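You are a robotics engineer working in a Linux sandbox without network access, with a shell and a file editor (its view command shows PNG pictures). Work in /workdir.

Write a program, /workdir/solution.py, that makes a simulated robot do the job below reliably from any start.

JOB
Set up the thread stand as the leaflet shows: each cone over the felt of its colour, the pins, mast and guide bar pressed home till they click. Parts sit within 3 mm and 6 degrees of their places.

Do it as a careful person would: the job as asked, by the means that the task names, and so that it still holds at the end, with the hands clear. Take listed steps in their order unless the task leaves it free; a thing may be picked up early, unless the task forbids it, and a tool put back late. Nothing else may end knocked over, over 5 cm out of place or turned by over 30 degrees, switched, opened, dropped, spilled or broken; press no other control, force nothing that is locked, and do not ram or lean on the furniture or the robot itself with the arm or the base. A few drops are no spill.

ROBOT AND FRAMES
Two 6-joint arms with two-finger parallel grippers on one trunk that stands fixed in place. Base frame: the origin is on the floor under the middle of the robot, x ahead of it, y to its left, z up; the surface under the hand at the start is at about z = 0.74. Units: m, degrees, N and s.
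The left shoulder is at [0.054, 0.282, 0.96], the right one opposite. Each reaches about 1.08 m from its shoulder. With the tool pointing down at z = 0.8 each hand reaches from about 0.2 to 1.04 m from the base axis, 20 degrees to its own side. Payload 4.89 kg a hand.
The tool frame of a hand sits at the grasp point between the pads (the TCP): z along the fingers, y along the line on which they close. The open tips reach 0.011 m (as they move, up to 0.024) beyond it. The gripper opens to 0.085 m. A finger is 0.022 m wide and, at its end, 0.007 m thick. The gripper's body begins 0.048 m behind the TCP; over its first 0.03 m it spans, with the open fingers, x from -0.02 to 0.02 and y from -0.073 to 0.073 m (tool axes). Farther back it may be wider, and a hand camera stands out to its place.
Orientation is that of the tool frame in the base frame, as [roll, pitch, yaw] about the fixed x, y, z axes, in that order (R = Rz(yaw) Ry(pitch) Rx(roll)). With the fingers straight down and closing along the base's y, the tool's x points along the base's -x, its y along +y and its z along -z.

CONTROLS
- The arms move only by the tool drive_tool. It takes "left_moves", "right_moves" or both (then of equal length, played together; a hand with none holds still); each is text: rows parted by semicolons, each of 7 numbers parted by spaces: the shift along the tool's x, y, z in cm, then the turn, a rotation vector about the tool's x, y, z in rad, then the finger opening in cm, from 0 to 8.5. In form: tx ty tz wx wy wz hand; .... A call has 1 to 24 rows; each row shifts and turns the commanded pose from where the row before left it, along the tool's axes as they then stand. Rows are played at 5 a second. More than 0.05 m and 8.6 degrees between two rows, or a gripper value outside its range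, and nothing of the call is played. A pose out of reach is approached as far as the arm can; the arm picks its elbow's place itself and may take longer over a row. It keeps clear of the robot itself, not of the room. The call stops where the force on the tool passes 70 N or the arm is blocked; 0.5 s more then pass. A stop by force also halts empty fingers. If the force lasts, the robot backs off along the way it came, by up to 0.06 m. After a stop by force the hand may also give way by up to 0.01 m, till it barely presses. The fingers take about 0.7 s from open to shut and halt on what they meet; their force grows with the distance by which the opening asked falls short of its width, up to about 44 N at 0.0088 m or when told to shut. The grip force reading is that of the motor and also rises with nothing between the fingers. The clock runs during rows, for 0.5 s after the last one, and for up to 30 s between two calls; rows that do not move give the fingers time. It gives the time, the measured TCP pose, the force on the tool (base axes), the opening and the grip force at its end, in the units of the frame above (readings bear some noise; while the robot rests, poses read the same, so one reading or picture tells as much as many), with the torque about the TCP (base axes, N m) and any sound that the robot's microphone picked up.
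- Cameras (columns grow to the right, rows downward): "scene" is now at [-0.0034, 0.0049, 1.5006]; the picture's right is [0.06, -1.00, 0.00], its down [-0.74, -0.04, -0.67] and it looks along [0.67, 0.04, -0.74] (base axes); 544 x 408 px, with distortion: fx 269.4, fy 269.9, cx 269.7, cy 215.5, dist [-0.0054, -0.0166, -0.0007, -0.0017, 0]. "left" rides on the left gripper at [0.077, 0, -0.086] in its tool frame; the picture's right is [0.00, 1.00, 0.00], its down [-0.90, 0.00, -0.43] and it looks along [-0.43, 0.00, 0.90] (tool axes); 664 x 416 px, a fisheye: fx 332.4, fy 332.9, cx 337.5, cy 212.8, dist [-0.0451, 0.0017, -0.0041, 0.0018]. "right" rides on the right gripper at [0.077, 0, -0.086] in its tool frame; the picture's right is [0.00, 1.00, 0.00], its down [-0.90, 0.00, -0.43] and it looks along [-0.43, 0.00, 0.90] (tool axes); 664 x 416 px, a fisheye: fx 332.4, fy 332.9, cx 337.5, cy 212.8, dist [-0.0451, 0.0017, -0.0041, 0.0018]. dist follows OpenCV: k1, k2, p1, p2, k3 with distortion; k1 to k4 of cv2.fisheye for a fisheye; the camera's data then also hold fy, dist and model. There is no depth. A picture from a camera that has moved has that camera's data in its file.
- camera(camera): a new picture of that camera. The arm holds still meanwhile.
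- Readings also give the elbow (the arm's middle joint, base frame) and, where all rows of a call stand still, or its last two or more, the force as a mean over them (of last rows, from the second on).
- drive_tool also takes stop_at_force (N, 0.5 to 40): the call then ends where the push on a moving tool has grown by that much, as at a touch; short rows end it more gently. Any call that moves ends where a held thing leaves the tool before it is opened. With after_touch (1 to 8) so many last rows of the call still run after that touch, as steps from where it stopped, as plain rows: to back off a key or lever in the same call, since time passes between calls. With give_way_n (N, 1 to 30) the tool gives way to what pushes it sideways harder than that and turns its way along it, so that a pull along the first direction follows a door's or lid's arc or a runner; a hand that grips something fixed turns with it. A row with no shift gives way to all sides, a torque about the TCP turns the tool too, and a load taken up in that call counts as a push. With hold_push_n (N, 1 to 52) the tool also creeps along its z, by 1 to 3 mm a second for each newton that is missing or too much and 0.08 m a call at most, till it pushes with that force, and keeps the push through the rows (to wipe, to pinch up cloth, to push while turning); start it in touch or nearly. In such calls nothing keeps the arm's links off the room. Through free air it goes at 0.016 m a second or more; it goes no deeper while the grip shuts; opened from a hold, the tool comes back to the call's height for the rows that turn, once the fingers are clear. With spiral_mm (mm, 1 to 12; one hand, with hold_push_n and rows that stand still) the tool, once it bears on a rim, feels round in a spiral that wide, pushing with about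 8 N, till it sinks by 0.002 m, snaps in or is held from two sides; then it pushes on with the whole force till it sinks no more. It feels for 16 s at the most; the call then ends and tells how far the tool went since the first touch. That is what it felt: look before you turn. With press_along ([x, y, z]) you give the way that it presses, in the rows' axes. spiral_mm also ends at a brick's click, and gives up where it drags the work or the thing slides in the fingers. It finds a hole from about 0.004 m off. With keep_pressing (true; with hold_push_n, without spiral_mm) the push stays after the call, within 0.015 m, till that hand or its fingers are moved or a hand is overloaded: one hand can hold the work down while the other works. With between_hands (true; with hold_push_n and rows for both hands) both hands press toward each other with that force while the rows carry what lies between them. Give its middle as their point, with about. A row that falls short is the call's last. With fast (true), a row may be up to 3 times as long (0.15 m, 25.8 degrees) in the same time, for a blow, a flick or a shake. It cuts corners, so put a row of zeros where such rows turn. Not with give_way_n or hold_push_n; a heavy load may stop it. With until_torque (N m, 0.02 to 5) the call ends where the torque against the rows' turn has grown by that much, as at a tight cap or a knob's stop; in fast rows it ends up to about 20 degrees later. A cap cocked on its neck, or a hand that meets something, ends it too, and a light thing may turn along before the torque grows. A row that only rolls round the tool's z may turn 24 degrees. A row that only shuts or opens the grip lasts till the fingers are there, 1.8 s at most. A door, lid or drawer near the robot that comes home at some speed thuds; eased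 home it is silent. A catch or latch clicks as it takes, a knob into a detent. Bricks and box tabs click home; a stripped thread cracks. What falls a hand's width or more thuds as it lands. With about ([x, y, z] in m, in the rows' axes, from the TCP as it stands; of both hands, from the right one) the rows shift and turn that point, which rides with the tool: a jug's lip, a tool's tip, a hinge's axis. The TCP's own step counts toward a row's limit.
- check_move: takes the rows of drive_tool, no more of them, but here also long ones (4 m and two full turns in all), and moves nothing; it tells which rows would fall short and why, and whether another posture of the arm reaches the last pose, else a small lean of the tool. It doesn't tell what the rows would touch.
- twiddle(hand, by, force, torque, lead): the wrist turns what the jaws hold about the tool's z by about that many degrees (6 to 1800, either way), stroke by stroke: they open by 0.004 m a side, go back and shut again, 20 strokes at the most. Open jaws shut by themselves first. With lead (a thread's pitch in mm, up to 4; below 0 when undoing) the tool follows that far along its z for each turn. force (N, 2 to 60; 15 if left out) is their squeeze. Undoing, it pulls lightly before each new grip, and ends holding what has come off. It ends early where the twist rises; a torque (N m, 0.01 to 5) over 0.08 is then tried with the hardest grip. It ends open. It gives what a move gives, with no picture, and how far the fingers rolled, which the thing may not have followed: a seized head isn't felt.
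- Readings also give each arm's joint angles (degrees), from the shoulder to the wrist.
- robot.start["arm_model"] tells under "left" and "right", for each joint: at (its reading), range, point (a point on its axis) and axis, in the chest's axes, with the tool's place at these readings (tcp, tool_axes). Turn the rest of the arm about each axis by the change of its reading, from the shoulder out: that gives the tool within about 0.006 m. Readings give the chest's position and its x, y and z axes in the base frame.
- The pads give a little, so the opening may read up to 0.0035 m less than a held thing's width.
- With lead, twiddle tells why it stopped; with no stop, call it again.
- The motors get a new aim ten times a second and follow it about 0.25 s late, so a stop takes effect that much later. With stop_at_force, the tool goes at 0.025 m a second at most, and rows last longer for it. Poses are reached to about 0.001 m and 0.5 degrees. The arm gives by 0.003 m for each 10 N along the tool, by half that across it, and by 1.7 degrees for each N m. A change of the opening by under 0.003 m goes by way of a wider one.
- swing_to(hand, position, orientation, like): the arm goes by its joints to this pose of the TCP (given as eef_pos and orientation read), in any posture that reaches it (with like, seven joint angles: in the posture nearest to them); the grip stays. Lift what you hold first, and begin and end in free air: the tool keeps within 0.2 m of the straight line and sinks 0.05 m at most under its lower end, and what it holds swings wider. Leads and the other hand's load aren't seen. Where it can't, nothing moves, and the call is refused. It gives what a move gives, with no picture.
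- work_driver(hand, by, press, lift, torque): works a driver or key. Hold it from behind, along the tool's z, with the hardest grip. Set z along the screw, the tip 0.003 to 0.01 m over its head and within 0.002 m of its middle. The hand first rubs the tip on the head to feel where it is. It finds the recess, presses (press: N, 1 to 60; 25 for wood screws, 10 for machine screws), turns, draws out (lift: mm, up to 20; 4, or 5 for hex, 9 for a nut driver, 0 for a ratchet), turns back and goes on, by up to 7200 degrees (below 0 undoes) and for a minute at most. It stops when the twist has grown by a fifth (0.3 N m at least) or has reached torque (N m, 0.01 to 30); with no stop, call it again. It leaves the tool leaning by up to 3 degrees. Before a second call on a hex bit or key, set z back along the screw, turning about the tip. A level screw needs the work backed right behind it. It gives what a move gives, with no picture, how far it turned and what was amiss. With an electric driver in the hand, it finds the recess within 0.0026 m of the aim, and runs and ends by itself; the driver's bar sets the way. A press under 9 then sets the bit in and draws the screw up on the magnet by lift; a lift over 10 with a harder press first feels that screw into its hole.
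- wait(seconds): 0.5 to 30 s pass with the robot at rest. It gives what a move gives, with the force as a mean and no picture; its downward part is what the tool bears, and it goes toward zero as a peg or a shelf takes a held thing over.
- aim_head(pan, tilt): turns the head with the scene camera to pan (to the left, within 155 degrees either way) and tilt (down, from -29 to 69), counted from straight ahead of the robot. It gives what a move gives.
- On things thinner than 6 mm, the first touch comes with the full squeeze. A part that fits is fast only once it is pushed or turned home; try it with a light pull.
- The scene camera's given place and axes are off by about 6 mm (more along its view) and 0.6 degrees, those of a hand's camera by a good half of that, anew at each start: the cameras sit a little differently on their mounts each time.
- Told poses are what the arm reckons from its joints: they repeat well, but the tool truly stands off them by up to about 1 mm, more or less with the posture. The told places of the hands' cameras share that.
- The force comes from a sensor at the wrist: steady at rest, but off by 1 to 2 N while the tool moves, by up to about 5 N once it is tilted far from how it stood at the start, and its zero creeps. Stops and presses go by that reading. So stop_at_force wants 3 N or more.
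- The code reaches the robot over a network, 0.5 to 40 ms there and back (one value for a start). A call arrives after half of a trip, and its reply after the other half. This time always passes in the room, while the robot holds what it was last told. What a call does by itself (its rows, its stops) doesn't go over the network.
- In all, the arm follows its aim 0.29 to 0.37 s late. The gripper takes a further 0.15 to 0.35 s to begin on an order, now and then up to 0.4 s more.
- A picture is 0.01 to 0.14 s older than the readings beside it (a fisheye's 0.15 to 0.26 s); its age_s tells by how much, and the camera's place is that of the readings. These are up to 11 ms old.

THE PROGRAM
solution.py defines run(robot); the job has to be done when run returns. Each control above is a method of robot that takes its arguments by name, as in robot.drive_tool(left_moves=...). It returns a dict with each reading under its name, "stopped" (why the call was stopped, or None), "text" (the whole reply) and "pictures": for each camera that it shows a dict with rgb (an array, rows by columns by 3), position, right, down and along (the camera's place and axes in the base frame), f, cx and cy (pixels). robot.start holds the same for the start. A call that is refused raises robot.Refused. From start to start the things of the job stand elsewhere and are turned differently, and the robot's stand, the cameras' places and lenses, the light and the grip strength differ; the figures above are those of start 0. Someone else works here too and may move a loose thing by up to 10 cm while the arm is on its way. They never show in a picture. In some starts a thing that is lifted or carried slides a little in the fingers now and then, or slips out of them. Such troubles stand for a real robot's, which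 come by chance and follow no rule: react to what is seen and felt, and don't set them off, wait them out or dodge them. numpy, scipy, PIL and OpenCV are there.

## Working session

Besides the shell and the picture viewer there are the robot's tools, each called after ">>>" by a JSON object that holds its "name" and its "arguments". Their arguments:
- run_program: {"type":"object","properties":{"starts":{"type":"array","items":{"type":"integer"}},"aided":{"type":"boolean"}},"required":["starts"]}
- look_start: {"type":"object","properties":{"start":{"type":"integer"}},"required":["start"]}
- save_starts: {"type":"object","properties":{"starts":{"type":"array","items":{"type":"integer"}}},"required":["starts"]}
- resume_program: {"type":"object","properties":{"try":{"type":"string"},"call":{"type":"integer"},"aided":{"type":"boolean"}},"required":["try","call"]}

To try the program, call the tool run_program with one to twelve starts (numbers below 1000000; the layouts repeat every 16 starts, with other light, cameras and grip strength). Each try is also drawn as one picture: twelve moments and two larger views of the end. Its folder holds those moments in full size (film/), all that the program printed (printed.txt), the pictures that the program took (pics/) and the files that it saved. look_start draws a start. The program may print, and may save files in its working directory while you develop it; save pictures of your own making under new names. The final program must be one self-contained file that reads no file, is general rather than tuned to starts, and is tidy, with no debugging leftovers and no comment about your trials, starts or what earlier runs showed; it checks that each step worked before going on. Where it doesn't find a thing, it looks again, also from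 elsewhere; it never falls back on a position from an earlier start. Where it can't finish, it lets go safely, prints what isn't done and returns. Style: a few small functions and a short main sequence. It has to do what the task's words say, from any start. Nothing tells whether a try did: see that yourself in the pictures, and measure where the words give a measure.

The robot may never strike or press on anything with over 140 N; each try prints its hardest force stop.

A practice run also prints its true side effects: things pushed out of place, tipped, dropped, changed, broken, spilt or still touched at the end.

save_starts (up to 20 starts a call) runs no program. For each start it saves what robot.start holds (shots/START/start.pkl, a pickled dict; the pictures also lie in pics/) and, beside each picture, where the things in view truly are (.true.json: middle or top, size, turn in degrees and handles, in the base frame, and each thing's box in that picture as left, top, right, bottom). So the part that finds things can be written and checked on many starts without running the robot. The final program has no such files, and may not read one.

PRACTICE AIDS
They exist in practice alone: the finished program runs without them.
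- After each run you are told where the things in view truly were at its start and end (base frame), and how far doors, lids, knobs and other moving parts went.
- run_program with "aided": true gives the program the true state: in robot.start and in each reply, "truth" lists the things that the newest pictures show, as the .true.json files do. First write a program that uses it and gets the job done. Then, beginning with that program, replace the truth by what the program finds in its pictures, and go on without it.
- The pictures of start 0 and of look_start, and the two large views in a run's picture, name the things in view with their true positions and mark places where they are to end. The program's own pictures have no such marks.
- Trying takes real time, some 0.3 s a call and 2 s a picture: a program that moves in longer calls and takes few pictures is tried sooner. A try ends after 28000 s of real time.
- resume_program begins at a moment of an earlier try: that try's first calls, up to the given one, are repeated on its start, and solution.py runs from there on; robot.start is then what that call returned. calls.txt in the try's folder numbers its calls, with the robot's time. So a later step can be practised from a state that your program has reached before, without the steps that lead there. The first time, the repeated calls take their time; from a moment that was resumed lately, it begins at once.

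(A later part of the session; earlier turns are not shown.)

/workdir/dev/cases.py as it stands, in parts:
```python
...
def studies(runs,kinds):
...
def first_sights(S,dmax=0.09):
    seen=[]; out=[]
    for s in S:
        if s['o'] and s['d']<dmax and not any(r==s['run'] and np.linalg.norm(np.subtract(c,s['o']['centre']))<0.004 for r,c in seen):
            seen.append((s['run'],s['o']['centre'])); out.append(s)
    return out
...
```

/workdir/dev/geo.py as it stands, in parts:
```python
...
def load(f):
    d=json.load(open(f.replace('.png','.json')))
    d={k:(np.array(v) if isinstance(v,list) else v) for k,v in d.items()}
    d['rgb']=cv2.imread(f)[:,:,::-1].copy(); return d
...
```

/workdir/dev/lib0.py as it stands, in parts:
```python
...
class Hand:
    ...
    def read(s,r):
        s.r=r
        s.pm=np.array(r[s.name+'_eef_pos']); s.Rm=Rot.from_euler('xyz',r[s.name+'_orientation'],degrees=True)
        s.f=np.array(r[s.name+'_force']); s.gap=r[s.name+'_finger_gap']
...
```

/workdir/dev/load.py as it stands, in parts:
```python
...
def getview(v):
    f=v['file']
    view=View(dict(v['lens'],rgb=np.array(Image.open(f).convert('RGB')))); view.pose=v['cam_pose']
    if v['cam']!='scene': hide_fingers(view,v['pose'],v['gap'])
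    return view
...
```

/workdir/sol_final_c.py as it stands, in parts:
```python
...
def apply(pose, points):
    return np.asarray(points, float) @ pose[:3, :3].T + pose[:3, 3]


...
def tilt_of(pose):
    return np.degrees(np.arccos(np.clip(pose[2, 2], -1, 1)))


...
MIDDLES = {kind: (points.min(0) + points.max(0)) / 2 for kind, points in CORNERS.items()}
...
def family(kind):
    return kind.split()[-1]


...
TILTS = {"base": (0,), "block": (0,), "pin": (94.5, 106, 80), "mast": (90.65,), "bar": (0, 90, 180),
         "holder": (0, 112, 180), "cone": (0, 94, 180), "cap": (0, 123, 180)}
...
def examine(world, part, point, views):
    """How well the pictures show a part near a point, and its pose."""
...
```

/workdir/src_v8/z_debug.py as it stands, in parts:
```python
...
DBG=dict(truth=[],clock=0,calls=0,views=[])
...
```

```bash
cd /workdir && cat > dev/t23.py <<'EOF'
# round parts: with and without leaning poses.  t23.py part(0|1)
exec(open('/workdir/dev/load.py').read()); exec(open('/workdir/dev/cases.py').read())
DBG['quiet']=1
RUNS=[d.split('/')[-1] for d in sorted(glob.glob('/workdir/runs/0*_start*')) if glob.glob(d+'/studies.pkl')]
S=studies(RUNS,['holder','cap','cone'])
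T=first_sights(S,0.04); F=[s for s in S if s['d']>0.08][::4]
odd=[s for s in T if min(abs(s['o']['tilt']-t) for t in TILTS[family(s['kind'])])>10]
print(len(T),'true',len(odd),'odd',len(F),'false',flush=True)
rest0=resting
for s in (odd+[t for t in T if t not in odd][::4]+F[:12])[int(sys.argv[1])::2]:
    out=[]
    for leans in ((),(30,),(30,60)):
        def resting(kind,tilts=None): return rest0(kind,TILTS[family(kind)]+leans)
        w=s['world']; part=w.parts[s['index']]; t=time.time()
        m,p=examine(w,part,s['point'],[getview(v) for v in s['views']])
        e=np.linalg.norm(apply(p,MIDDLES[part.kind])-s['o']['centre'])*1000 if s['d']<0.05 else -1
        out.append(f'{m:.2f} t{tilt_of(p):3.0f} e{e:2.0f} {time.time()-t:.0f}s')
    print(s['run'][:3],s['run'][9:],s['n'],s['kind'],s['o']['tilt'] if s['d']<0.05 else 'none',' | '.join(out),flush=True)
EOF
(OMP_NUM_THREADS=1 timeout 560 python3 dev/t23.py 0 > /tmp/a0 2>&1 &  OMP_NUM_THREADS=1 timeout 560 python3 dev/t23.py 1 > /tmp/a1 2>&1; wait); cat /tmp/a0 /tmp/a1 | cut -c1-120
```

```text
80 true 3 odd 10 false
   guess 0.56 tilt 100 [ 0.6632 -0.0145  0.7734] [-0.91 -0.38 -0.18] share 0.37 merit 0.42
   guess 0.54 tilt 92 [ 0.6612 -0.0143  0.7745] [-0.97 -0.23 -0.03] share 0.33 merit 0.12
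   guess 0.5 tilt 64 [ 0.6682 -0.0125  0.7771] [0.88 0.19 0.44] share 0.95 merit 1.36
   guess 0.46 tilt 82 [ 0.6653 -0.0116  0.7685] [0.95 0.28 0.15] share 0.39 merit 0.33
   guess 0.43 tilt 95 [ 0.6588 -0.013   0.7614] [-0.04 -0.99 -0.1 ] share 0.11 merit -0.52
   guess 0.43 tilt 88 [ 0.6588 -0.0148  0.7654] [-0.82 -0.58  0.03] share 0.20 merit -0.39
   guess 0.42 tilt 96 [ 0.6657 -0.0108  0.7507] [-0.23  0.97 -0.11] share 0.11 merit -0.54
   guess 0.42 tilt 76 [ 0.665  -0.0135  0.7743] [0.96 0.16 0.24] share 0.47 merit 0.98
   guess 0.56 tilt 100 [ 0.6632 -0.0145  0.7734] [-0.91 -0.38 -0.18] share 0.37 merit 0.42
   guess 0.54 tilt 92 [ 0.6612 -0.0143  0.7745] [-0.97 -0.23 -0.03] share 0.33 merit 0.12
   guess 0.5 tilt 64 [ 0.6682 -0.0125  0.7771] [0.88 0.19 0.44] share 0.95 merit 1.36
   guess 0.46 tilt 82 [ 0.6653 -0.0116  0.7685] [0.95 0.28 0.15] share 0.39 merit 0.33
   guess 0.43 tilt 95 [ 0.6588 -0.013   0.7614] [-0.04 -0.99 -0.1 ] share 0.11 merit -0.52
   guess 0.43 tilt 88 [ 0.6588 -0.0148  0.7654] [-0.82 -0.58  0.03] share 0.20 merit -0.39
   guess 0.42 tilt 96 [ 0.6657 -0.0108  0.7507] [-0.23  0.97 -0.11] share 0.11 merit -0.54
   guess 0.42 tilt 76 [ 0.665  -0.0135  0.7743] [0.96 0.16 0.24] share 0.47 merit 0.98
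   guess 0.8 tilt 64 [ 0.6683 -0.0125  0.7772] [0.87 0.19 0.45] share 0.97 merit 1.37
   guess 0.56 tilt 100 [ 0.6632 -0.0145  0.7734] [-0.91 -0.38 -0.18] share 0.37 merit 0.42
   guess 0.54 tilt 92 [ 0.6612 -0.0143  0.7745] [-0.97 -0.23 -0.03] share 0.33 merit 0.12
   guess 0.54 tilt 63 [ 0.6683 -0.0125  0.7771] [0.87 0.19 0.45] share 0.95 merit 1.36
   guess 0.5 tilt 75 [ 0.6545 -0.0152  0.7755] [-0.95 -0.13  0.27] share 0.31 merit -0.31
   guess 0.5 tilt 64 [ 0.6682 -0.0125  0.7771] [0.88 0.19 0.44] share 0.95 merit 1.36
   guess 0.48 tilt 70 [ 0.6618 -0.0151  0.7789] [-0.88 -0.32  0.35] share 0.28 merit -0.35
   guess 0.48 tilt 63 [ 0.6683 -0.0125  0.7772] [0.87 0.19 0.45] share 0.96 merit 1.37
009 19 489 green cone 64 1.36 t 64 e 1 2s | 1.36 t 64 e 1 2s | 1.37 t 64 e 1 3s
   guess 0.4 tilt 4 [ 0.7773 -0.0427  0.7734] [0.02 0.07 1.  ] share 0.33 merit 0.40
   guess 0.38 tilt 176 [ 0.7756 -0.0441  0.7472] [-0.03 -0.06 -1.  ] share 0.22 merit -0.33
   guess 0.36 tilt 114 [ 0.7778 -0.0361  0.7695] [ 0.91  0.12 -0.4 ] share 0.31 merit 0.38
   guess 0.35 tilt 111 [ 0.7667 -0.0492  0.754 ] [-0.47 -0.81 -0.37] share 0.21 merit 0.32
   guess 0.34 tilt 112 [ 0.7645 -0.039   0.7532] [-0.27  0.89 -0.38] share 0.21 merit -0.24
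   guess 0.34 tilt 118 [ 0.7785 -0.0357  0.7696] [ 0.88  0.   -0.47] share 0.31 merit 0.38
   guess 0.33 tilt 114 [ 0.771  -0.0381  0.7595] [-0.87  0.27 -0.41] share 0.27 merit 0.45
   guess 0.33 tilt 110 [ 0.7701 -0.0437  0.7529] [-0.9  -0.27 -0.33] share 0.26 merit 0.15
   guess 0.41 tilt 35 [ 0.7807 -0.0515  0.7678] [ 0.27 -0.51  0.82] share 0.33 merit 0.53
   guess 0.41 tilt 34 [ 0.7705 -0.0465  0.7614] [-0.31 -0.45  0.83] share 0.24 merit 0.11
   guess 0.41 tilt 34 [ 0.7707 -0.0465  0.7607] [-0.36 -0.43  0.83] share 0.25 merit 0.03
   guess 0.41 tilt 42 [ 0.7801 -0.0518  0.7684] [ 0.2  -0.63  0.75] share 0.36 merit 0.52
   guess 0.41 tilt 21 [ 0.7736 -0.0395  0.7746] [-0.19  0.3   0.93] share 0.35 merit 0.42
   guess 0.4 tilt 21 [ 0.774  -0.0395  0.7747] [-0.17  0.32  0.93] share 0.35 merit 0.41
   guess 0.4 tilt 33 [ 0.7701 -0.0466  0.763 ] [-0.21 -0.5   0.84] share 0.22 merit 0.29
   guess 0.4 tilt 33 [ 0.7819 -0.0462  0.7612] [ 0.51 -0.2   0.83] share 0.30 merit 0.12
   guess 0.41 tilt 35 [ 0.7807 -0.0515  0.7678] [ 0.27 -0.51  0.82] share 0.33 merit 0.53
   guess 0.41 tilt 34 [ 0.7705 -0.0465  0.7614] [-0.31 -0.45  0.83] share 0.24 merit 0.11
   guess 0.41 tilt 34 [ 0.7707 -0.0465  0.7607] [-0.36 -0.43  0.83] share 0.25 merit 0.03
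   guess 0.41 tilt 42 [ 0.7801 -0.0518  0.7684] [ 0.2  -0.63  0.75] share 0.36 merit 0.52
   guess 0.41 tilt 21 [ 0.7736 -0.0395  0.7746] [-0.19  0.3   0.93] share 0.35 merit 0.42
   guess 0.4 tilt 21 [ 0.774  -0.0395  0.7747] [-0.17  0.32  0.93] share 0.35 merit 0.41
   guess 0.4 tilt 33 [ 0.7701 -0.0466  0.763 ] [-0.21 -0.5   0.84] share 0.22 merit 0.29
   guess 0.4 tilt 33 [ 0.7819 -0.0462  0.7612] [ 0.51 -0.2   0.83] share 0.30 merit 0.12
022 128 215 holder 28 0.45 t114 e 9 1s | 0.53 t 35 e15 1s | 0.53 t 35 e15 1s
   guess 0.86 tilt 0 [0.5645 0.2612 0.7743] [-0.01 -0.    1.  ] share 0.87 merit 1.42
   guess 0.37 tilt 93 [0.5663 0.2626 0.76  ] [ 0.59  0.81 -0.06] share 0.14 merit 0.26
   guess 0.36 tilt 86 [0.5644 0.2578 0.7579] [ 0.4  -0.91  0.06] share 0.16 merit -0.26
   guess 0.36 tilt 75 [0.5602 0.2624 0.757 ] [-0.96  0.1   0.25] share 0.20 merit -0.48
   guess 0.36 tilt 75 [0.5596 0.2601 0.7568] [-0.97  0.01  0.26] share 0.19 merit -0.49
   guess 0.35 tilt 90 [0.5675 0.2584 0.7577] [0.87 0.49 0.  ] share 0.16 merit -0.16
   guess 0.34 tilt 89 [0.5646 0.2638 0.7578] [0.48 0.88 0.01] share 0.16 merit -0.16
   guess 0.34 tilt 91 [0.566  0.2585 0.7595] [ 0.56 -0.83 -0.02] share 0.13 merit 0.09
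   guess 0.86 tilt 0 [0.5645 0.2612 0.7743] [-0.01 -0.    1.  ] share 0.87 merit 1.42
   guess 0.38 tilt 22 [0.5759 0.2628 0.7767] [-0.37 -0.05  0.93] share 0.18 merit 0.47
   guess 0.37 tilt 17 [0.5723 0.2653 0.7756] [-0.25 -0.13  0.96] share 0.20 merit 0.56
   guess 0.37 tilt 93 [0.5663 0.2626 0.76  ] [ 0.59  0.81 -0.06] share 0.14 merit 0.26
   guess 0.36 tilt 86 [0.5644 0.2578 0.7579] [ 0.4  -0.91  0.06] share 0.16 merit -0.26
   guess 0.36 tilt 10 [0.5695 0.2608 0.7746] [-0.17  0.01  0.99] share 0.34 merit 0.84
   guess 0.36 tilt 75 [0.5602 0.2624 0.757 ] [-0.96  0.1   0.25] share 0.20 merit -0.48
   guess 0.36 tilt 75 [0.5596 0.2601 0.7568] [-0.97  0.01  0.26] share 0.19 merit -0.49
   guess 0.86 tilt 0 [0.5645 0.2612 0.7743] [-0.01 -0.    1.  ] share 0.87 merit 1.42
   guess 0.38 tilt 22 [0.5759 0.2628 0.7767] [-0.37 -0.05  0.93] share 0.18 merit 0.47
   guess 0.37 tilt 17 [0.5723 0.2653 0.7756] [-0.25 -0.13  0.96] share 0.20 merit 0.56
   guess 0.37 tilt 93 [0.5663 0.2626 0.76  ] [ 0.59  0.81 -0.06] share 0.14 merit 0.26
   guess 0.36 tilt 86 [0.5644 0.2578 0.7579] [ 0.4  -0.91  0.06] share 0.16 merit -0.26
   guess 0.36 tilt 10 [0.5695 0.2608 0.7746] [-0.17  0.01  0.99] share 0.34 merit 0.84
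   guess 0.36 tilt 75 [0.5602 0.2624 0.757 ] [-0.96  0.1   0.25] share 0.20 merit -0.48
   guess 0.36 tilt 75 [0.5596 0.2601 0.7568] [-0.97  0.01  0.26] share 0.19 merit -0.49
009 17 234 yellow cone 0 1.42 t  0 e 1 2s | 1.42 t  0 e 1 2s | 1.42 t  0 e 1 3s
   guess 0.92 tilt 0 [0.5094 0.2999 0.7742] [-0. -0.  1.] share 0.85 merit 1.38
   guess 0.36 tilt 88 [0.5063 0.2988 0.7606] [-0.99 -0.15  0.04] share 0.17 merit 0.07
   guess 0.36 tilt 78 [0.51   0.2964 0.7604] [ 0.31 -0.93  0.21] share 0.18 merit -0.34
   guess 0.35 tilt 89 [0.5056 0.3042 0.7583] [-0.01  1.    0.02] share 0.17 merit -0.16
   guess 0.35 tilt 91 [0.51   0.2987 0.7587] [ 0.58 -0.81 -0.02] share 0.13 merit 0.02
   guess 0.34 tilt 84 [0.506  0.2961 0.7598] [ 0.05 -0.99  0.11] share 0.16 merit -0.19
   guess 0.34 tilt 92 [0.5111 0.2999 0.7578] [ 0.56  0.83 -0.03] share 0.12 merit -0.07
   guess 0.34 tilt 91 [0.5109 0.3021 0.7594] [ 0.37  0.93 -0.02] share 0.12 merit 0.05
   guess 0.92 tilt 0 [0.5094 0.2999 0.7742] [-0. -0.  1.] share 0.85 merit 1.38
   guess 0.36 tilt 88 [0.5063 0.2988 0.7606] [-0.99 -0.15  0.04] share 0.17 merit 0.07
   guess 0.36 tilt 78 [0.51   0.2964 0.7604] [ 0.31 -0.93  0.21] share 0.18 merit -0.34
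   guess 0.35 tilt 89 [0.5056 0.3042 0.7583] [-0.01  1.    0.02] share 0.17 merit -0.16
   guess 0.35 tilt 91 [0.51   0.2987 0.7587] [ 0.58 -0.81 -0.02] share 0.13 merit 0.02
   guess 0.34 tilt 84 [0.506  0.2961 0.7598] [ 0.05 -0.99  0.11] share 0.16 merit -0.19
   guess 0.34 tilt 92 [0.5111 0.2999 0.7578] [ 0.56  0.83 -0.03] share 0.12 merit -0.07
   guess 0.34 tilt 91 [0.5109 0.3021 0.7594] [ 0.37  0.93 -0.02] share 0.12 merit 0.05
   guess 0.92 tilt 0 [0.5094 0.2999 0.7742] [-0. -0.  1.] share 0.85 merit 1.38
   guess 0.36 tilt 88 [0.5063 0.2988 0.7606] [-0.99 -0.15  0.04] share 0.17 merit 0.07
   guess 0.36 tilt 78 [0.51   0.2964 0.7604] [ 0.31 -0.93  0.21] share 0.18 merit -0.34
   guess 0.35 tilt 89 [0.5056 0.3042 0.7583] [-0.01  1.    0.02] share 0.17 merit -0.16
   guess 0.35 tilt 91 [0.51   0.2987 0.7587] [ 0.58 -0.81 -0.02] share 0.13 merit 0.02
   guess 0.34 tilt 84 [0.506  0.2961 0.7598] [ 0.05 -0.99  0.11] share 0.16 merit -0.19
   guess 0.34 tilt 92 [0.5111 0.2999 0.7578] [ 0.56  0.83 -0.03] share 0.12 merit -0.07
   guess 0.34 tilt 91 [0.5109 0.3021 0.7594] [ 0.37  0.93 -0.02] share 0.12 merit 0.05
009 20 415 yellow cone 0 1.38 t  0 e 2 2s | 1.38 t  0 e 2 2s | 1.38 t  0 e 2 3s
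   guess 0.64 tilt 1 [0.4998 0.2999 0.7569] [0.01 0.02 1.  ] share 0.99 merit 1.13
   guess 0.42 tilt 130 [0.5058 0.3013 0.7438] [ 0.75  0.14 -0.64] share 0.43 merit -0.27
   guess 0.42 tilt 130 [0.4976 0.3055 0.7445] [-0.28  0.72 -0.64] share 0.42 merit -0.29
   guess 0.42 tilt 128 [0.5051 0.3024 0.7446] [ 0.72  0.32 -0.61] share 0.39 merit -0.30
   guess 0.41 tilt 130 [0.4984 0.2937 0.7448] [-0.23 -0.73 -0.64] share 0.45 merit -0.28
   guess 0.41 tilt 129 [0.5059 0.2989 0.7446] [ 0.78 -0.06 -0.63] share 0.40 merit -0.30
   guess 0.41 tilt 130 [0.4991 0.2935 0.7459] [-0.08 -0.76 -0.64] share 0.41 merit -0.26
   guess 0.41 tilt 125 [0.4999 0.3038 0.7513] [ 0.01  0.82 -0.57] share 0.33 merit 0.23
   guess 0.64 tilt 1 [0.4998 0.2999 0.7569] [0.01 0.02 1.  ] share 0.99 merit 1.13
   guess 0.48 tilt 9 [0.4992 0.2969 0.757 ] [-0.03 -0.16  0.99] share 0.81 merit 0.86
   guess 0.48 tilt 19 [0.4954 0.3038 0.7573] [-0.23  0.23  0.94] share 0.62 merit 0.43
   guess 0.48 tilt 3 [0.4999 0.3004 0.7569] [0.01 0.04 1.  ] share 0.99 merit 1.13
   guess 0.47 tilt 15 [0.4964 0.2966 0.7573] [-0.18 -0.17  0.97] share 0.71 merit 0.65
   guess 0.47 tilt 3 [0.5005 0.2997 0.7568] [0.05 0.   1.  ] share 0.98 merit 1.13
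   guess 0.47 tilt 4 [0.5008 0.3003 0.7569] [0.07 0.04 1.  ] share 0.96 merit 1.12
   guess 0.47 tilt 2 [0.5    0.299  0.7569] [ 0.02 -0.03  1.  ] share 0.99 merit 1.13
   guess 0.64 tilt 1 [0.4998 0.2999 0.7569] [0.01 0.02 1.  ] share 0.99 merit 1.13
   guess 0.48 tilt 9 [0.4992 0.2969 0.757 ] [-0.03 -0.16  0.99] share 0.81 merit 0.86
   guess 0.48 tilt 19 [0.4954 0.3038 0.7573] [-0.23  0.23  0.94] share 0.62 merit 0.43
   guess 0.48 tilt 3 [0.4999 0.3004 0.7569] [0.01 0.04 1.  ] share 0.99 merit 1.13
   guess 0.47 tilt 15 [0.4964 0.2966 0.7573] [-0.18 -0.17  0.97] share 0.71 merit 0.65
   guess 0.47 tilt 3 [0.5005 0.2997 0.7568] [0.05 0.   1.  ] share 0.98 merit 1.13
   guess 0.47 tilt 4 [0.5008 0.3003 0.7569] [0.07 0.04 1.  ] share 0.96 merit 1.12
   guess 0.47 tilt 2 [0.5    0.299  0.7569] [ 0.02 -0.03  1.  ] share 0.99 merit 1.13
009 23 223 holder 0 1.13 t  0 e 2 1s | 1.13 t  0 e 2 1s | 1.13 t  0 e 2 1s
   guess 0.6 tilt 177 [ 0.7072 -0.1397  0.7606] [ 0.01 -0.04 -1.  ] share 0.68 merit -0.07
   guess 0.55 tilt 2 [ 0.707  -0.1387  0.7915] [-0.01  0.03  1.  ] share 0.66 merit 0.77
   guess 0.46 tilt 2 [ 0.7134 -0.1383  0.7786] [-0.03 -0.01  1.  ] share 0.31 merit 0.68
   guess 0.42 tilt 113 [ 0.7125 -0.141   0.7767] [ 0.78 -0.49 -0.38] share 0.29 merit 0.61
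   guess 0.41 tilt 119 [ 0.7189 -0.1365  0.7715] [ 0.86  0.19 -0.48] share 0.31 merit 0.47
   guess 0.41 tilt 109 [ 0.7132 -0.1386  0.7747] [ 0.94 -0.14 -0.32] share 0.28 merit 0.57
   guess 0.4 tilt 113 [ 0.7034 -0.1408  0.7718] [-0.83 -0.4  -0.4 ] share 0.18 merit 0.41
   guess 0.4 tilt 114 [ 0.7038 -0.1377  0.7676] [-0.9  -0.13 -0.41] share 0.25 merit 0.06
   guess 0.6 tilt 177 [ 0.7072 -0.1397  0.7606] [ 0.01 -0.04 -1.  ] share 0.68 merit -0.07
   guess 0.55 tilt 2 [ 0.707  -0.1387  0.7915] [-0.01  0.03  1.  ] share 0.66 merit 0.77
   guess 0.53 tilt 30 [ 0.7152 -0.142   0.7703] [ 0.16 -0.47  0.87] share 0.37 merit -0.28
   guess 0.52 tilt 34 [ 0.7123 -0.1415  0.7759] [ 0.37 -0.42  0.83] share 0.40 merit -0.07
   guess 0.51 tilt 30 [ 0.7022 -0.1397  0.7796] [-0.49 -0.09  0.87] share 0.43 merit 0.44
   guess 0.5 tilt 32 [ 0.7019 -0.1397  0.7791] [-0.53 -0.01  0.85] share 0.39 merit 0.32
   guess 0.5 tilt 29 [ 0.713  -0.1326  0.7692] [-0.06  0.49  0.87] share 0.31 merit -0.33
   guess 0.5 tilt 29 [ 0.7128 -0.1325  0.7694] [-0.08  0.48  0.87] share 0.33 merit -0.32
   guess 0.6 tilt 177 [ 0.7072 -0.1397  0.7606] [ 0.01 -0.04 -1.  ] share 0.68 merit -0.07
   guess 0.55 tilt 2 [ 0.707  -0.1387  0.7915] [-0.01  0.03  1.  ] share 0.66 merit 0.77
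   guess 0.53 tilt 30 [ 0.7152 -0.142   0.7703] [ 0.16 -0.47  0.87] share 0.37 merit -0.28
   guess 0.52 tilt 34 [ 0.7123 -0.1415  0.7759] [ 0.37 -0.42  0.83] share 0.40 merit -0.07
   guess 0.51 tilt 30 [ 0.7022 -0.1397  0.7796] [-0.49 -0.09  0.87] share 0.43 merit 0.44
   guess 0.5 tilt 32 [ 0.7019 -0.1397  0.7791] [-0.53 -0.01  0.85] share 0.39 merit 0.32
   guess 0.5 tilt 29 [ 0.713  -0.1326  0.7692] [-0.06  0.49  0.87] share 0.31 merit -0.33
   guess 0.5 tilt 29 [ 0.7128 -0.1325  0.7694] [-0.08  0.48  0.87] share 0.33 merit -0.32
009 27 337 holder 2 0.77 t  0 e 2 1s | 0.77 t  0 e 2 1s | 0.77 t  0 e 2 1s
   guess 0.92 tilt 1 [ 0.6631 -0.142   0.7472] [ 0.01 -0.    1.  ] share 0.97 merit 1.42
   guess 0.72 tilt 179 [ 0.663  -0.1419  0.7363] [-0.01  0.   -1.  ] share 0.97 merit 0.55
   guess 0.61 tilt 139 [ 0.6658 -0.1416  0.739 ] [ 0.66  0.09 -0.75] share 0.56 merit 0.08
   guess 0.61 tilt 142 [ 0.6656 -0.1405  0.7378] [ 0.55  0.29 -0.78] share 0.55 merit 0.08
   guess 0.6 tilt 136 [ 0.6634 -0.1433  0.7431] [-0.04 -0.69 -0.72] share 0.51 merit 0.39
   guess 0.6 tilt 140 [ 0.6625 -0.1435  0.7416] [-0.22 -0.61 -0.77] share 0.50 merit 0.27
   guess 0.59 tilt 148 [ 0.6643 -0.1401  0.7386] [ 0.3   0.44 -0.85] share 0.63 merit 0.16
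   guess 0.59 tilt 144 [ 0.6644 -0.1452  0.7364] [ 0.23 -0.54 -0.81] share 0.66 merit 0.13
   guess 0.92 tilt 1 [ 0.6631 -0.142   0.7472] [ 0.01 -0.    1.  ] share 0.97 merit 1.42
   guess 0.76 tilt 7 [ 0.6624 -0.1423  0.7473] [-0.11 -0.05  0.99] share 0.97 merit 1.41
   guess 0.76 tilt 8 [ 0.6625 -0.1427  0.7475] [-0.09 -0.11  0.99] share 0.96 merit 1.41
   guess 0.75 tilt 7 [ 0.6623 -0.1419  0.7473] [-0.13  0.02  0.99] share 0.96 merit 1.40
   guess 0.75 tilt 7 [ 0.6623 -0.1421  0.7473] [-0.13 -0.02  0.99] share 0.96 merit 1.41
   guess 0.75 tilt 12 [ 0.6645 -0.1417  0.7477] [0.2  0.04 0.98] share 0.91 merit 1.33
   guess 0.74 tilt 9 [ 0.6622 -0.1415  0.7473] [-0.13  0.06  0.99] share 0.93 merit 1.39
   guess 0.74 tilt 14 [ 0.663  -0.1436  0.7478] [-0.   -0.25  0.97] share 0.87 merit 1.25
   guess 0.92 tilt 1 [ 0.6631 -0.142   0.7472] [ 0.01 -0.    1.  ] share 0.97 merit 1.42
   guess 0.76 tilt 7 [ 0.6624 -0.1423  0.7473] [-0.11 -0.05  0.99] share 0.97 merit 1.41
   guess 0.76 tilt 8 [ 0.6625 -0.1427  0.7475] [-0.09 -0.11  0.99] share 0.96 merit 1.41
   guess 0.75 tilt 7 [ 0.6623 -0.1419  0.7473] [-0.13  0.02  0.99] share 0.96 merit 1.40
   guess 0.75 tilt 7 [ 0.6623 -0.1421  0.7473] [-0.13 -0.02  0.99] share 0.96 merit 1.41
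< truncated lines 173-660 >
...rit -0.09
   guess 0.98 tilt 0 [ 0.603  -0.1353  0.7747] [-0.  0.  1.] share 0.94 merit 1.47
   guess 0.4 tilt 89 [ 0.6042 -0.1327  0.7591] [0.25 0.97 0.01] share 0.13 merit 0.01
   guess 0.4 tilt 82 [ 0.5993 -0.1346  0.7561] [-0.97 -0.22  0.13] share 0.15 merit -0.50
   guess 0.39 tilt 84 [ 0.6055 -0.137   0.7591] [ 0.64 -0.76  0.1 ] share 0.15 merit -0.22
   guess 0.38 tilt 80 [ 0.6028 -0.1313  0.7604] [0.04 0.98 0.18] share 0.19 merit -0.24
   guess 0.38 tilt 107 [ 0.6044 -0.1361  0.7615] [-0.88 -0.38 -0.29] share 0.12 merit 0.12
   guess 0.37 tilt 95 [ 0.6033 -0.135   0.7573] [ 0.79 -0.6  -0.09] share 0.14 merit 0.12
   guess 0.37 tilt 86 [ 0.6004 -0.1399  0.7598] [ 0.27 -0.96  0.06] share 0.15 merit -0.09
   guess 0.98 tilt 0 [ 0.603  -0.1353  0.7747] [-0.  0.  1.] share 0.94 merit 1.47
   guess 0.4 tilt 89 [ 0.6042 -0.1327  0.7591] [0.25 0.97 0.01] share 0.13 merit 0.01
   guess 0.4 tilt 82 [ 0.5993 -0.1346  0.7561] [-0.97 -0.22  0.13] share 0.15 merit -0.50
   guess 0.39 tilt 84 [ 0.6055 -0.137   0.7591] [ 0.64 -0.76  0.1 ] share 0.15 merit -0.22
   guess 0.38 tilt 80 [ 0.6028 -0.1313  0.7604] [0.04 0.98 0.18] share 0.19 merit -0.24
   guess 0.38 tilt 107 [ 0.6044 -0.1361  0.7615] [-0.88 -0.38 -0.29] share 0.12 merit 0.12
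   guess 0.37 tilt 95 [ 0.6033 -0.135   0.7573] [ 0.79 -0.6  -0.09] share 0.14 merit 0.12
   guess 0.37 tilt 86 [ 0.6004 -0.1399  0.7598] [ 0.27 -0.96  0.06] share 0.15 merit -0.09
022 130 228 green cone 0 1.47 t  0 e 1 2s | 1.47 t  0 e 1 2s | 1.47 t  0 e 1 3s
   guess 0.9 tilt 1 [ 0.6641 -0.0966  0.7475] [ 0.01 -0.02  1.  ] share 0.97 merit 1.40
   guess 0.71 tilt 179 [ 0.664  -0.0964  0.7366] [-0.01  0.02 -1.  ] share 0.98 merit 0.55
   guess 0.63 tilt 138 [ 0.6669 -0.0959  0.7388] [ 0.65  0.14 -0.75] share 0.56 merit 0.10
   guess 0.62 tilt 139 [ 0.6673 -0.0947  0.7371] [ 0.58  0.31 -0.75] share 0.63 merit 0.13
   guess 0.61 tilt 135 [ 0.6643 -0.098   0.7435] [ 0.01 -0.71 -0.71] share 0.47 merit 0.39
   guess 0.6 tilt 140 [ 0.665  -0.0985  0.7404] [ 0.19 -0.61 -0.77] share 0.52 merit 0.16
   guess 0.6 tilt 141 [ 0.6662 -0.097   0.7403] [ 0.63 -0.06 -0.77] share 0.54 merit 0.22
   guess 0.6 tilt 137 [ 0.6636 -0.0981  0.7428] [-0.15 -0.67 -0.73] share 0.49 merit 0.35
   guess 0.9 tilt 1 [ 0.6641 -0.0966  0.7475] [ 0.01 -0.02  1.  ] share 0.97 merit 1.40
   guess 0.78 tilt 9 [ 0.6631 -0.0969  0.7476] [-0.15 -0.05  0.99] share 0.96 merit 1.40
   guess 0.77 tilt 12 [ 0.6633 -0.0977  0.7479] [-0.11 -0.17  0.98] share 0.93 merit 1.36
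   guess 0.77 tilt 11 [ 0.6631 -0.0973  0.7478] [-0.15 -0.12  0.98] share 0.92 merit 1.37
   guess 0.77 tilt 9 [ 0.6634 -0.0958  0.7474] [-0.11  0.11  0.99] share 0.94 merit 1.37
   guess 0.77 tilt 8 [ 0.6649 -0.0968  0.7477] [ 0.14 -0.04  0.99] share 0.95 merit 1.39
   guess 0.76 tilt 8 [ 0.6631 -0.0965  0.7475] [-0.14 -0.    0.99] share 0.97 merit 1.40
   guess 0.76 tilt 14 [ 0.6635 -0.0981  0.7481] [-0.07 -0.23  0.97] share 0.92 merit 1.31
   guess 0.9 tilt 1 [ 0.6641 -0.0966  0.7475] [ 0.01 -0.02  1.  ] share 0.97 merit 1.40
   guess 0.78 tilt 9 [ 0.6631 -0.0969  0.7476] [-0.15 -0.05  0.99] share 0.96 merit 1.40
   guess 0.77 tilt 12 [ 0.6633 -0.0977  0.7479] [-0.11 -0.17  0.98] share 0.93 merit 1.36
   guess 0.77 tilt 11 [ 0.6631 -0.0973  0.7478] [-0.15 -0.12  0.98] share 0.92 merit 1.37
   guess 0.77 tilt 9 [ 0.6634 -0.0958  0.7474] [-0.11  0.11  0.99] share 0.94 merit 1.37
   guess 0.77 tilt 8 [ 0.6649 -0.0968  0.7477] [ 0.14 -0.04  0.99] share 0.95 merit 1.39
   guess 0.76 tilt 8 [ 0.6631 -0.0965  0.7475] [-0.14 -0.    0.99] share 0.97 merit 1.40
   guess 0.76 tilt 14 [ 0.6635 -0.0981  0.7481] [-0.07 -0.23  0.97] share 0.92 merit 1.31
022 138 325 cap 0 1.40 t  0 e 1 1s | 1.40 t  0 e 1 1s | 1.40 t  0 e 1 1s
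   guess -0.01 tilt 175 [0.6103 0.06   0.7796] [-0.03  0.08 -1.  ] share 0.08 merit -0.94
   guess -0.01 tilt 100 [0.606  0.0528 0.7591] [-0.35  0.92 -0.18] share 0.15 merit -0.90
   guess -0.02 tilt 96 [0.6004 0.0307 0.7603] [-0.38 -0.92 -0.11] share 0.06 merit -0.99
   guess -0.03 tilt 103 [0.6069 0.0538 0.763 ] [-0.24  0.95 -0.22] share 0.12 merit -0.92
   guess -0.03 tilt 86 [0.6023 0.0377 0.7725] [ 0.03 -1.    0.06] share 0.05 merit -1.01
   guess -0.03 tilt 100 [0.6128 0.0518 0.7588] [ 0.66 -0.73 -0.17] share 0.08 merit -0.98
   guess -0.03 tilt 92 [0.5751 0.0156 0.7601] [ 0.98  0.18 -0.04] share 0.07 merit -1.00
   guess -0.03 tilt 102 [0.6028 0.0514 0.7615] [-0.41  0.89 -0.21] share 0.17 merit -0.91
   guess -0.01 tilt 175 [0.6103 0.06   0.7796] [-0.03  0.08 -1.  ] share 0.08 merit -0.94
   guess -0.01 tilt 100 [0.606  0.0528 0.7591] [-0.35  0.92 -0.18] share 0.15 merit -0.90
   guess -0.02 tilt 96 [0.6004 0.0307 0.7603] [-0.38 -0.92 -0.11] share 0.06 merit -0.99
   guess -0.03 tilt 103 [0.6069 0.0538 0.763 ] [-0.24  0.95 -0.22] share 0.12 merit -0.92
   guess -0.03 tilt 86 [0.6023 0.0377 0.7725] [ 0.03 -1.    0.06] share 0.05 merit -1.01
   guess -0.03 tilt 100 [0.6128 0.0518 0.7588] [ 0.66 -0.73 -0.17] share 0.08 merit -0.98
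   guess -0.03 tilt 92 [0.5751 0.0156 0.7601] [ 0.98  0.18 -0.04] share 0.07 merit -1.00
   guess -0.03 tilt 102 [0.6028 0.0514 0.7615] [-0.41  0.89 -0.21] share 0.17 merit -0.91
   guess -0.01 tilt 175 [0.6103 0.06   0.7796] [-0.03  0.08 -1.  ] share 0.08 merit -0.94
   guess -0.01 tilt 100 [0.606  0.0528 0.7591] [-0.35  0.92 -0.18] share 0.15 merit -0.90
   guess -0.02 tilt 96 [0.6004 0.0307 0.7603] [-0.38 -0.92 -0.11] share 0.06 merit -0.99
   guess -0.03 tilt 103 [0.6069 0.0538 0.763 ] [-0.24  0.95 -0.22] share 0.12 merit -0.92
   guess -0.03 tilt 86 [0.6023 0.0377 0.7725] [ 0.03 -1.    0.06] share 0.05 merit -1.01
   guess -0.03 tilt 100 [0.6128 0.0518 0.7588] [ 0.66 -0.73 -0.17] share 0.08 merit -0.98
   guess -0.03 tilt 92 [0.5751 0.0156 0.7601] [ 0.98  0.18 -0.04] share 0.07 merit -1.00
   guess -0.03 tilt 102 [0.6028 0.0514 0.7615] [-0.41  0.89 -0.21] share 0.17 merit -0.91
009 17 200 yellow cone none 0.00 t  0 e-1 2s | 0.00 t  0 e-1 3s | 0.00 t  0 e-1 3s
   guess 0.02 tilt 112 [0.459  0.3118 0.77  ] [-0.91  0.16 -0.37] share 0.00 merit -0.13
   guess 0.02 tilt 112 [0.4587 0.3165 0.766 ] [-0.8   0.46 -0.37] share 0.00 merit -0.11
   guess 0.02 tilt 112 [0.4697 0.3148 0.762 ] [ 0.91  0.16 -0.37] share 0.00 merit -0.03
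   guess 0.02 tilt 112 [0.4683 0.3142 0.766 ] [ 0.91 -0.16 -0.37] share 0.00 merit -0.11
   guess 0.02 tilt 112 [0.4597 0.3102 0.77  ] [-0.91 -0.16 -0.37] share 0.00 merit -0.13
   guess 0.02 tilt 112 [0.4697 0.3168 0.762 ] [ 0.8   0.46 -0.37] share 0.00 merit -0.03
   guess 0.02 tilt 112 [0.4583 0.3172 0.77  ] [-0.6   0.71 -0.37] share 0.00 merit -0.13
   guess 0.02 tilt 112 [0.4663 0.3112 0.77  ] [ 0.8  -0.46 -0.37] share 0.00 merit -0.14
   guess 0.02 tilt 112 [0.459  0.3118 0.77  ] [-0.91  0.16 -0.37] share 0.00 merit -0.13
   guess 0.02 tilt 112 [0.4587 0.3165 0.766 ] [-0.8   0.46 -0.37] share 0.00 merit -0.11
   guess 0.02 tilt 112 [0.4697 0.3148 0.762 ] [ 0.91  0.16 -0.37] share 0.00 merit -0.03
   guess 0.02 tilt 112 [0.4683 0.3142 0.766 ] [ 0.91 -0.16 -0.37] share 0.00 merit -0.11
   guess 0.02 tilt 112 [0.4597 0.3102 0.77  ] [-0.91 -0.16 -0.37] share 0.00 merit -0.13
   guess 0.02 tilt 112 [0.4697 0.3168 0.762 ] [ 0.8   0.46 -0.37] share 0.00 merit -0.03
   guess 0.02 tilt 112 [0.4583 0.3172 0.77  ] [-0.6   0.71 -0.37] share 0.00 merit -0.13
   guess 0.02 tilt 112 [0.4663 0.3112 0.77  ] [ 0.8  -0.46 -0.37] share 0.00 merit -0.14
   guess 0.06 tilt 61 [0.3895 0.2766 0.7924] [0.86 0.12 0.49] share 0.06 merit -0.05
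   guess 0.06 tilt 58 [0.3911 0.2697 0.7906] [ 0.84 -0.11  0.53] share 0.05 merit -0.07
   guess 0.04 tilt 74 [0.3862 0.2828 0.7921] [0.87 0.41 0.28] share 0.11 merit -0.01
   guess 0.03 tilt 58 [0.3915 0.2626 0.7908] [ 0.75 -0.4   0.53] share 0.04 merit -0.09
   guess 0.02 tilt 112 [0.459  0.3118 0.77  ] [-0.91  0.16 -0.37] share 0.00 merit -0.13
   guess 0.02 tilt 112 [0.4587 0.3165 0.766 ] [-0.8   0.46 -0.37] share 0.00 merit -0.11
   guess 0.02 tilt 112 [0.4697 0.3148 0.762 ] [ 0.91  0.16 -0.37] share 0.00 merit -0.03
   guess 0.02 tilt 112 [0.4683 0.3142 0.766 ] [ 0.91 -0.16 -0.37] share 0.00 merit -0.11
009 27 350 holder none 0.00 t  0 e-1 1s | 0.00 t  0 e-1 1s | 0.00 t  0 e-1 1s
   guess 0.14 tilt 110 [0.7427 0.2492 0.7567] [-0.78 -0.53 -0.34] share 0.11 merit -0.83
   guess 0.14 tilt 107 [0.7843 0.2499 0.7635] [-0.95 -0.13 -0.29] share 0.15 merit -0.79
   guess 0.13 tilt 105 [0.8029 0.251  0.762 ] [ 0.97 -0.04 -0.25] share 0.11 merit -0.81
   guess 0.13 tilt 111 [0.7968 0.2514 0.7553] [ 0.8  -0.48 -0.35] share 0.11 merit -0.82
   guess 0.13 tilt 109 [0.792  0.2603 0.772 ] [-0.04  0.94 -0.33] share 0.18 merit -0.60
   guess 0.12 tilt 107 [0.7853 0.25   0.7634] [-0.95 -0.06 -0.3 ] share 0.12 merit -0.81
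   guess 0.12 tilt 116 [0.7938 0.2481 0.7507] [-0.63 -0.65 -0.43] share 0.10 merit -0.82
   guess 0.12 tilt 110 [0.7991 0.2508 0.7623] [ 0.94  0.04 -0.34] share 0.09 merit -0.83
   guess 0.14 tilt 110 [0.7427 0.2492 0.7567] [-0.78 -0.53 -0.34] share 0.11 merit -0.83
   guess 0.14 tilt 107 [0.7843 0.2499 0.7635] [-0.95 -0.13 -0.29] share 0.15 merit -0.79
   guess 0.13 tilt 105 [0.8029 0.251  0.762 ] [ 0.97 -0.04 -0.25] share 0.11 merit -0.81
   guess 0.13 tilt 111 [0.7968 0.2514 0.7553] [ 0.8  -0.48 -0.35] share 0.11 merit -0.82
   guess 0.13 tilt 109 [0.792  0.2603 0.772 ] [-0.04  0.94 -0.33] share 0.18 merit -0.60
   guess 0.12 tilt 107 [0.7853 0.25   0.7634] [-0.95 -0.06 -0.3 ] share 0.12 merit -0.81
   guess 0.12 tilt 116 [0.7938 0.2481 0.7507] [-0.63 -0.65 -0.43] share 0.10 merit -0.82
   guess 0.12 tilt 110 [0.7991 0.2508 0.7623] [ 0.94  0.04 -0.34] share 0.09 merit -0.83
   guess 0.14 tilt 110 [0.7427 0.2492 0.7567] [-0.78 -0.53 -0.34] share 0.11 merit -0.83
   guess 0.14 tilt 107 [0.7843 0.2499 0.7635] [-0.95 -0.13 -0.29] share 0.15 merit -0.79
   guess 0.13 tilt 105 [0.8029 0.251  0.762 ] [ 0.97 -0.04 -0.25] share 0.11 merit -0.81
   guess 0.13 tilt 111 [0.7968 0.2514 0.7553] [ 0.8  -0.48 -0.35] share 0.11 merit -0.82
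   guess 0.13 tilt 109 [0.792  0.2603 0.772 ] [-0.04  0.94 -0.33] share 0.18 merit -0.60
   guess 0.13 tilt 63 [0.7848 0.2508 0.7696] [ 0.77 -0.46  0.45] share 0.11 merit -0.82
   guess 0.12 tilt 62 [0.7944 0.2505 0.7627] [ 0.87 -0.14  0.47] share 0.12 merit -0.80
   guess 0.12 tilt 107 [0.7853 0.25   0.7634] [-0.95 -0.06 -0.3 ] share 0.12 merit -0.81
010 39 151 holder none 0.00 t  0 e-1 1s | 0.00 t  0 e-1 1s | 0.00 t  0 e-1 2s
   guess 0.09 tilt 109 [ 0.6807 -0.0241  0.7584] [-0.6   0.74 -0.32] share 0.09 merit -0.87
   guess 0.08 tilt 111 [ 0.6857 -0.0257  0.7547] [ 0.04  0.94 -0.35] share 0.05 merit -0.89
   guess 0.08 tilt 115 [ 0.6908 -0.0312  0.7636] [-0.89  0.13 -0.43] share 0.22 merit -0.69
   guess 0.08 tilt 119 [ 0.6831 -0.0336  0.7511] [-0.4   0.78 -0.49] share 0.11 merit -0.87
   guess 0.08 tilt 114 [ 0.6831 -0.0302  0.7666] [-0.78  0.47 -0.41] share 0.09 merit -0.49
   guess 0.08 tilt 111 [ 0.6868 -0.0271  0.7533] [ 0.36  0.86 -0.36] share 0.05 merit -0.89
   guess 0.08 tilt 117 [ 0.6907 -0.0291  0.7638] [-0.88 -0.13 -0.46] share 0.20 merit -0.70
   guess 0.08 tilt 118 [ 0.6897 -0.0263  0.764 ] [-0.75 -0.45 -0.47] share 0.20 merit -0.71
   guess 0.09 tilt 109 [ 0.6807 -0.0241  0.7584] [-0.6   0.74 -0.32] share 0.09 merit -0.87
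   guess 0.08 tilt 111 [ 0.6857 -0.0257  0.7547] [ 0.04  0.94 -0.35] share 0.05 merit -0.89
   guess 0.08 tilt 115 [ 0.6908 -0.0312  0.7636] [-0.89  0.13 -0.43] share 0.22 merit -0.69
   guess 0.08 tilt 119 [ 0.6831 -0.0336  0.7511] [-0.4   0.78 -0.49] share 0.11 merit -0.87
   guess 0.08 tilt 114 [ 0.6831 -0.0302  0.7666] [-0.78  0.47 -0.41] share 0.09 merit -0.49
   guess 0.08 tilt 111 [ 0.6868 -0.0271  0.7533] [ 0.36  0.86 -0.36] share 0.05 merit -0.89
   guess 0.08 tilt 117 [ 0.6907 -0.0291  0.7638] [-0.88 -0.13 -0.46] share 0.20 merit -0.70
   guess 0.08 tilt 118 [ 0.6897 -0.0263  0.764 ] [-0.75 -0.45 -0.47] share 0.20 merit -0.71
   guess 0.09 tilt 109 [ 0.6807 -0.0241  0.7584] [-0.6   0.74 -0.32] share 0.09 merit -0.87
   guess 0.08 tilt 111 [ 0.6857 -0.0257  0.7547] [ 0.04  0.94 -0.35] share 0.05 merit -0.89
   guess 0.08 tilt 115 [ 0.6908 -0.0312  0.7636] [-0.89  0.13 -0.43] share 0.22 merit -0.69
   guess 0.08 tilt 119 [ 0.6831 -0.0336  0.7511] [-0.4   0.78 -0.49] share 0.11 merit -0.87
   guess 0.08 tilt 114 [ 0.6831 -0.0302  0.7666] [-0.78  0.47 -0.41] share 0.09 merit -0.49
   guess 0.08 tilt 111 [ 0.6868 -0.0271  0.7533] [ 0.36  0.86 -0.36] share 0.05 merit -0.89
   guess 0.08 tilt 117 [ 0.6907 -0.0291  0.7638] [-0.88 -0.13 -0.46] share 0.20 merit -0.70
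   guess 0.08 tilt 118 [ 0.6897 -0.0263  0.764 ] [-0.75 -0.45 -0.47] share 0.20 merit -0.71
022 128 203 holder none 0.00 t  0 e-1 1s | 0.00 t  0 e-1 1s | 0.00 t  0 e-1 1s
   guess 0.03 tilt 113 [ 0.6025 -0.0369  0.7785] [-0.59 -0.71 -0.38] share 0.03 merit -0.09
   guess 0.03 tilt 176 [ 0.5994 -0.024   0.779 ] [ 0.07 -0.01 -1.  ] share 0.04 merit -0.09
   guess 0.03 tilt 118 [ 0.6038 -0.0352  0.7788] [-0.84 -0.27 -0.48] share 0.06 merit -0.08
   guess 0.03 tilt 110 [ 0.6026 -0.0412  0.7787] [-0.31 -0.88 -0.35] share 0.03 merit -0.09
   guess 0.02 tilt 115 [ 0.6086 -0.0354  0.779 ] [-0.6   0.67 -0.43] share 0.04 merit -0.07
   guess 0.02 tilt 117 [ 0.6102 -0.0352  0.7796] [-0.79  0.42 -0.45] share 0.06 merit -0.05
   guess 0.02 tilt 119 [ 0.5974 -0.0335  0.7793] [-0.87 -0.03 -0.49] share 0.09 merit -0.08
   guess 0.02 tilt 117 [ 0.605  -0.0397  0.7786] [-0.87  0.19 -0.45] share 0.04 merit -0.09
   guess 0.05 tilt 28 [ 0.6024 -0.029   0.7878] [-0.45 -0.09  0.89] share 0.05 merit -0.08
   guess 0.05 tilt 29 [ 0.6021 -0.0292  0.7884] [-0.47  0.09  0.88] share 0.05 merit -0.08
   guess 0.04 tilt 29 [ 0.6029 -0.0299  0.7877] [-0.43  0.23  0.87] share 0.05 merit -0.08
   guess 0.04 tilt 28 [ 0.6029 -0.0335  0.7885] [-0.41 -0.24  0.88] share 0.05 merit -0.08
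   guess 0.04 tilt 33 [ 0.5993 -0.0299  0.7866] [-0.36  0.41  0.84] share 0.05 merit -0.08
   guess 0.04 tilt 26 [ 0.6011 -0.0371  0.787 ] [-0.26 -0.36  0.9 ] share 0.03 merit -0.10
   guess 0.03 tilt 31 [ 0.6015 -0.0309  0.7864] [-0.23  0.45  0.86] share 0.04 merit -0.09
   guess 0.03 tilt 113 [ 0.6025 -0.0369  0.7785] [-0.59 -0.71 -0.38] share 0.03 merit -0.09
   guess 0.05 tilt 63 [ 0.5934 -0.0262  0.7903] [-0.88  0.13  0.46] share 0.03 merit -0.09
   guess 0.05 tilt 60 [ 0.5975 -0.0232  0.7902] [-0.76  0.41  0.5 ] share 0.04 merit -0.08
   guess 0.05 tilt 59 [ 0.599  -0.0243  0.7896] [-0.55  0.66  0.51] share 0.06 merit -0.07
   guess 0.05 tilt 56 [ 0.6028 -0.0201  0.793 ] [-0.21  0.8   0.56] share 0.07 merit -0.06
   guess 0.05 tilt 60 [ 0.5973 -0.0272  0.7905] [-0.85 -0.15  0.5 ] share 0.04 merit -0.07
   guess 0.05 tilt 60 [ 0.5972 -0.0295  0.7908] [-0.74 -0.46  0.5 ] share 0.04 merit -0.08
   guess 0.05 tilt 28 [ 0.6024 -0.029   0.7878] [-0.45 -0.09  0.89] share 0.05 merit -0.08
   guess 0.05 tilt 29 [ 0.6021 -0.0292  0.7884] [-0.47  0.09  0.88] share 0.05 merit -0.08
022 128 316 holder none 0.00 t  0 e-1 1s | 0.00 t  0 e-1 2s | 0.00 t  0 e-1 1s
```

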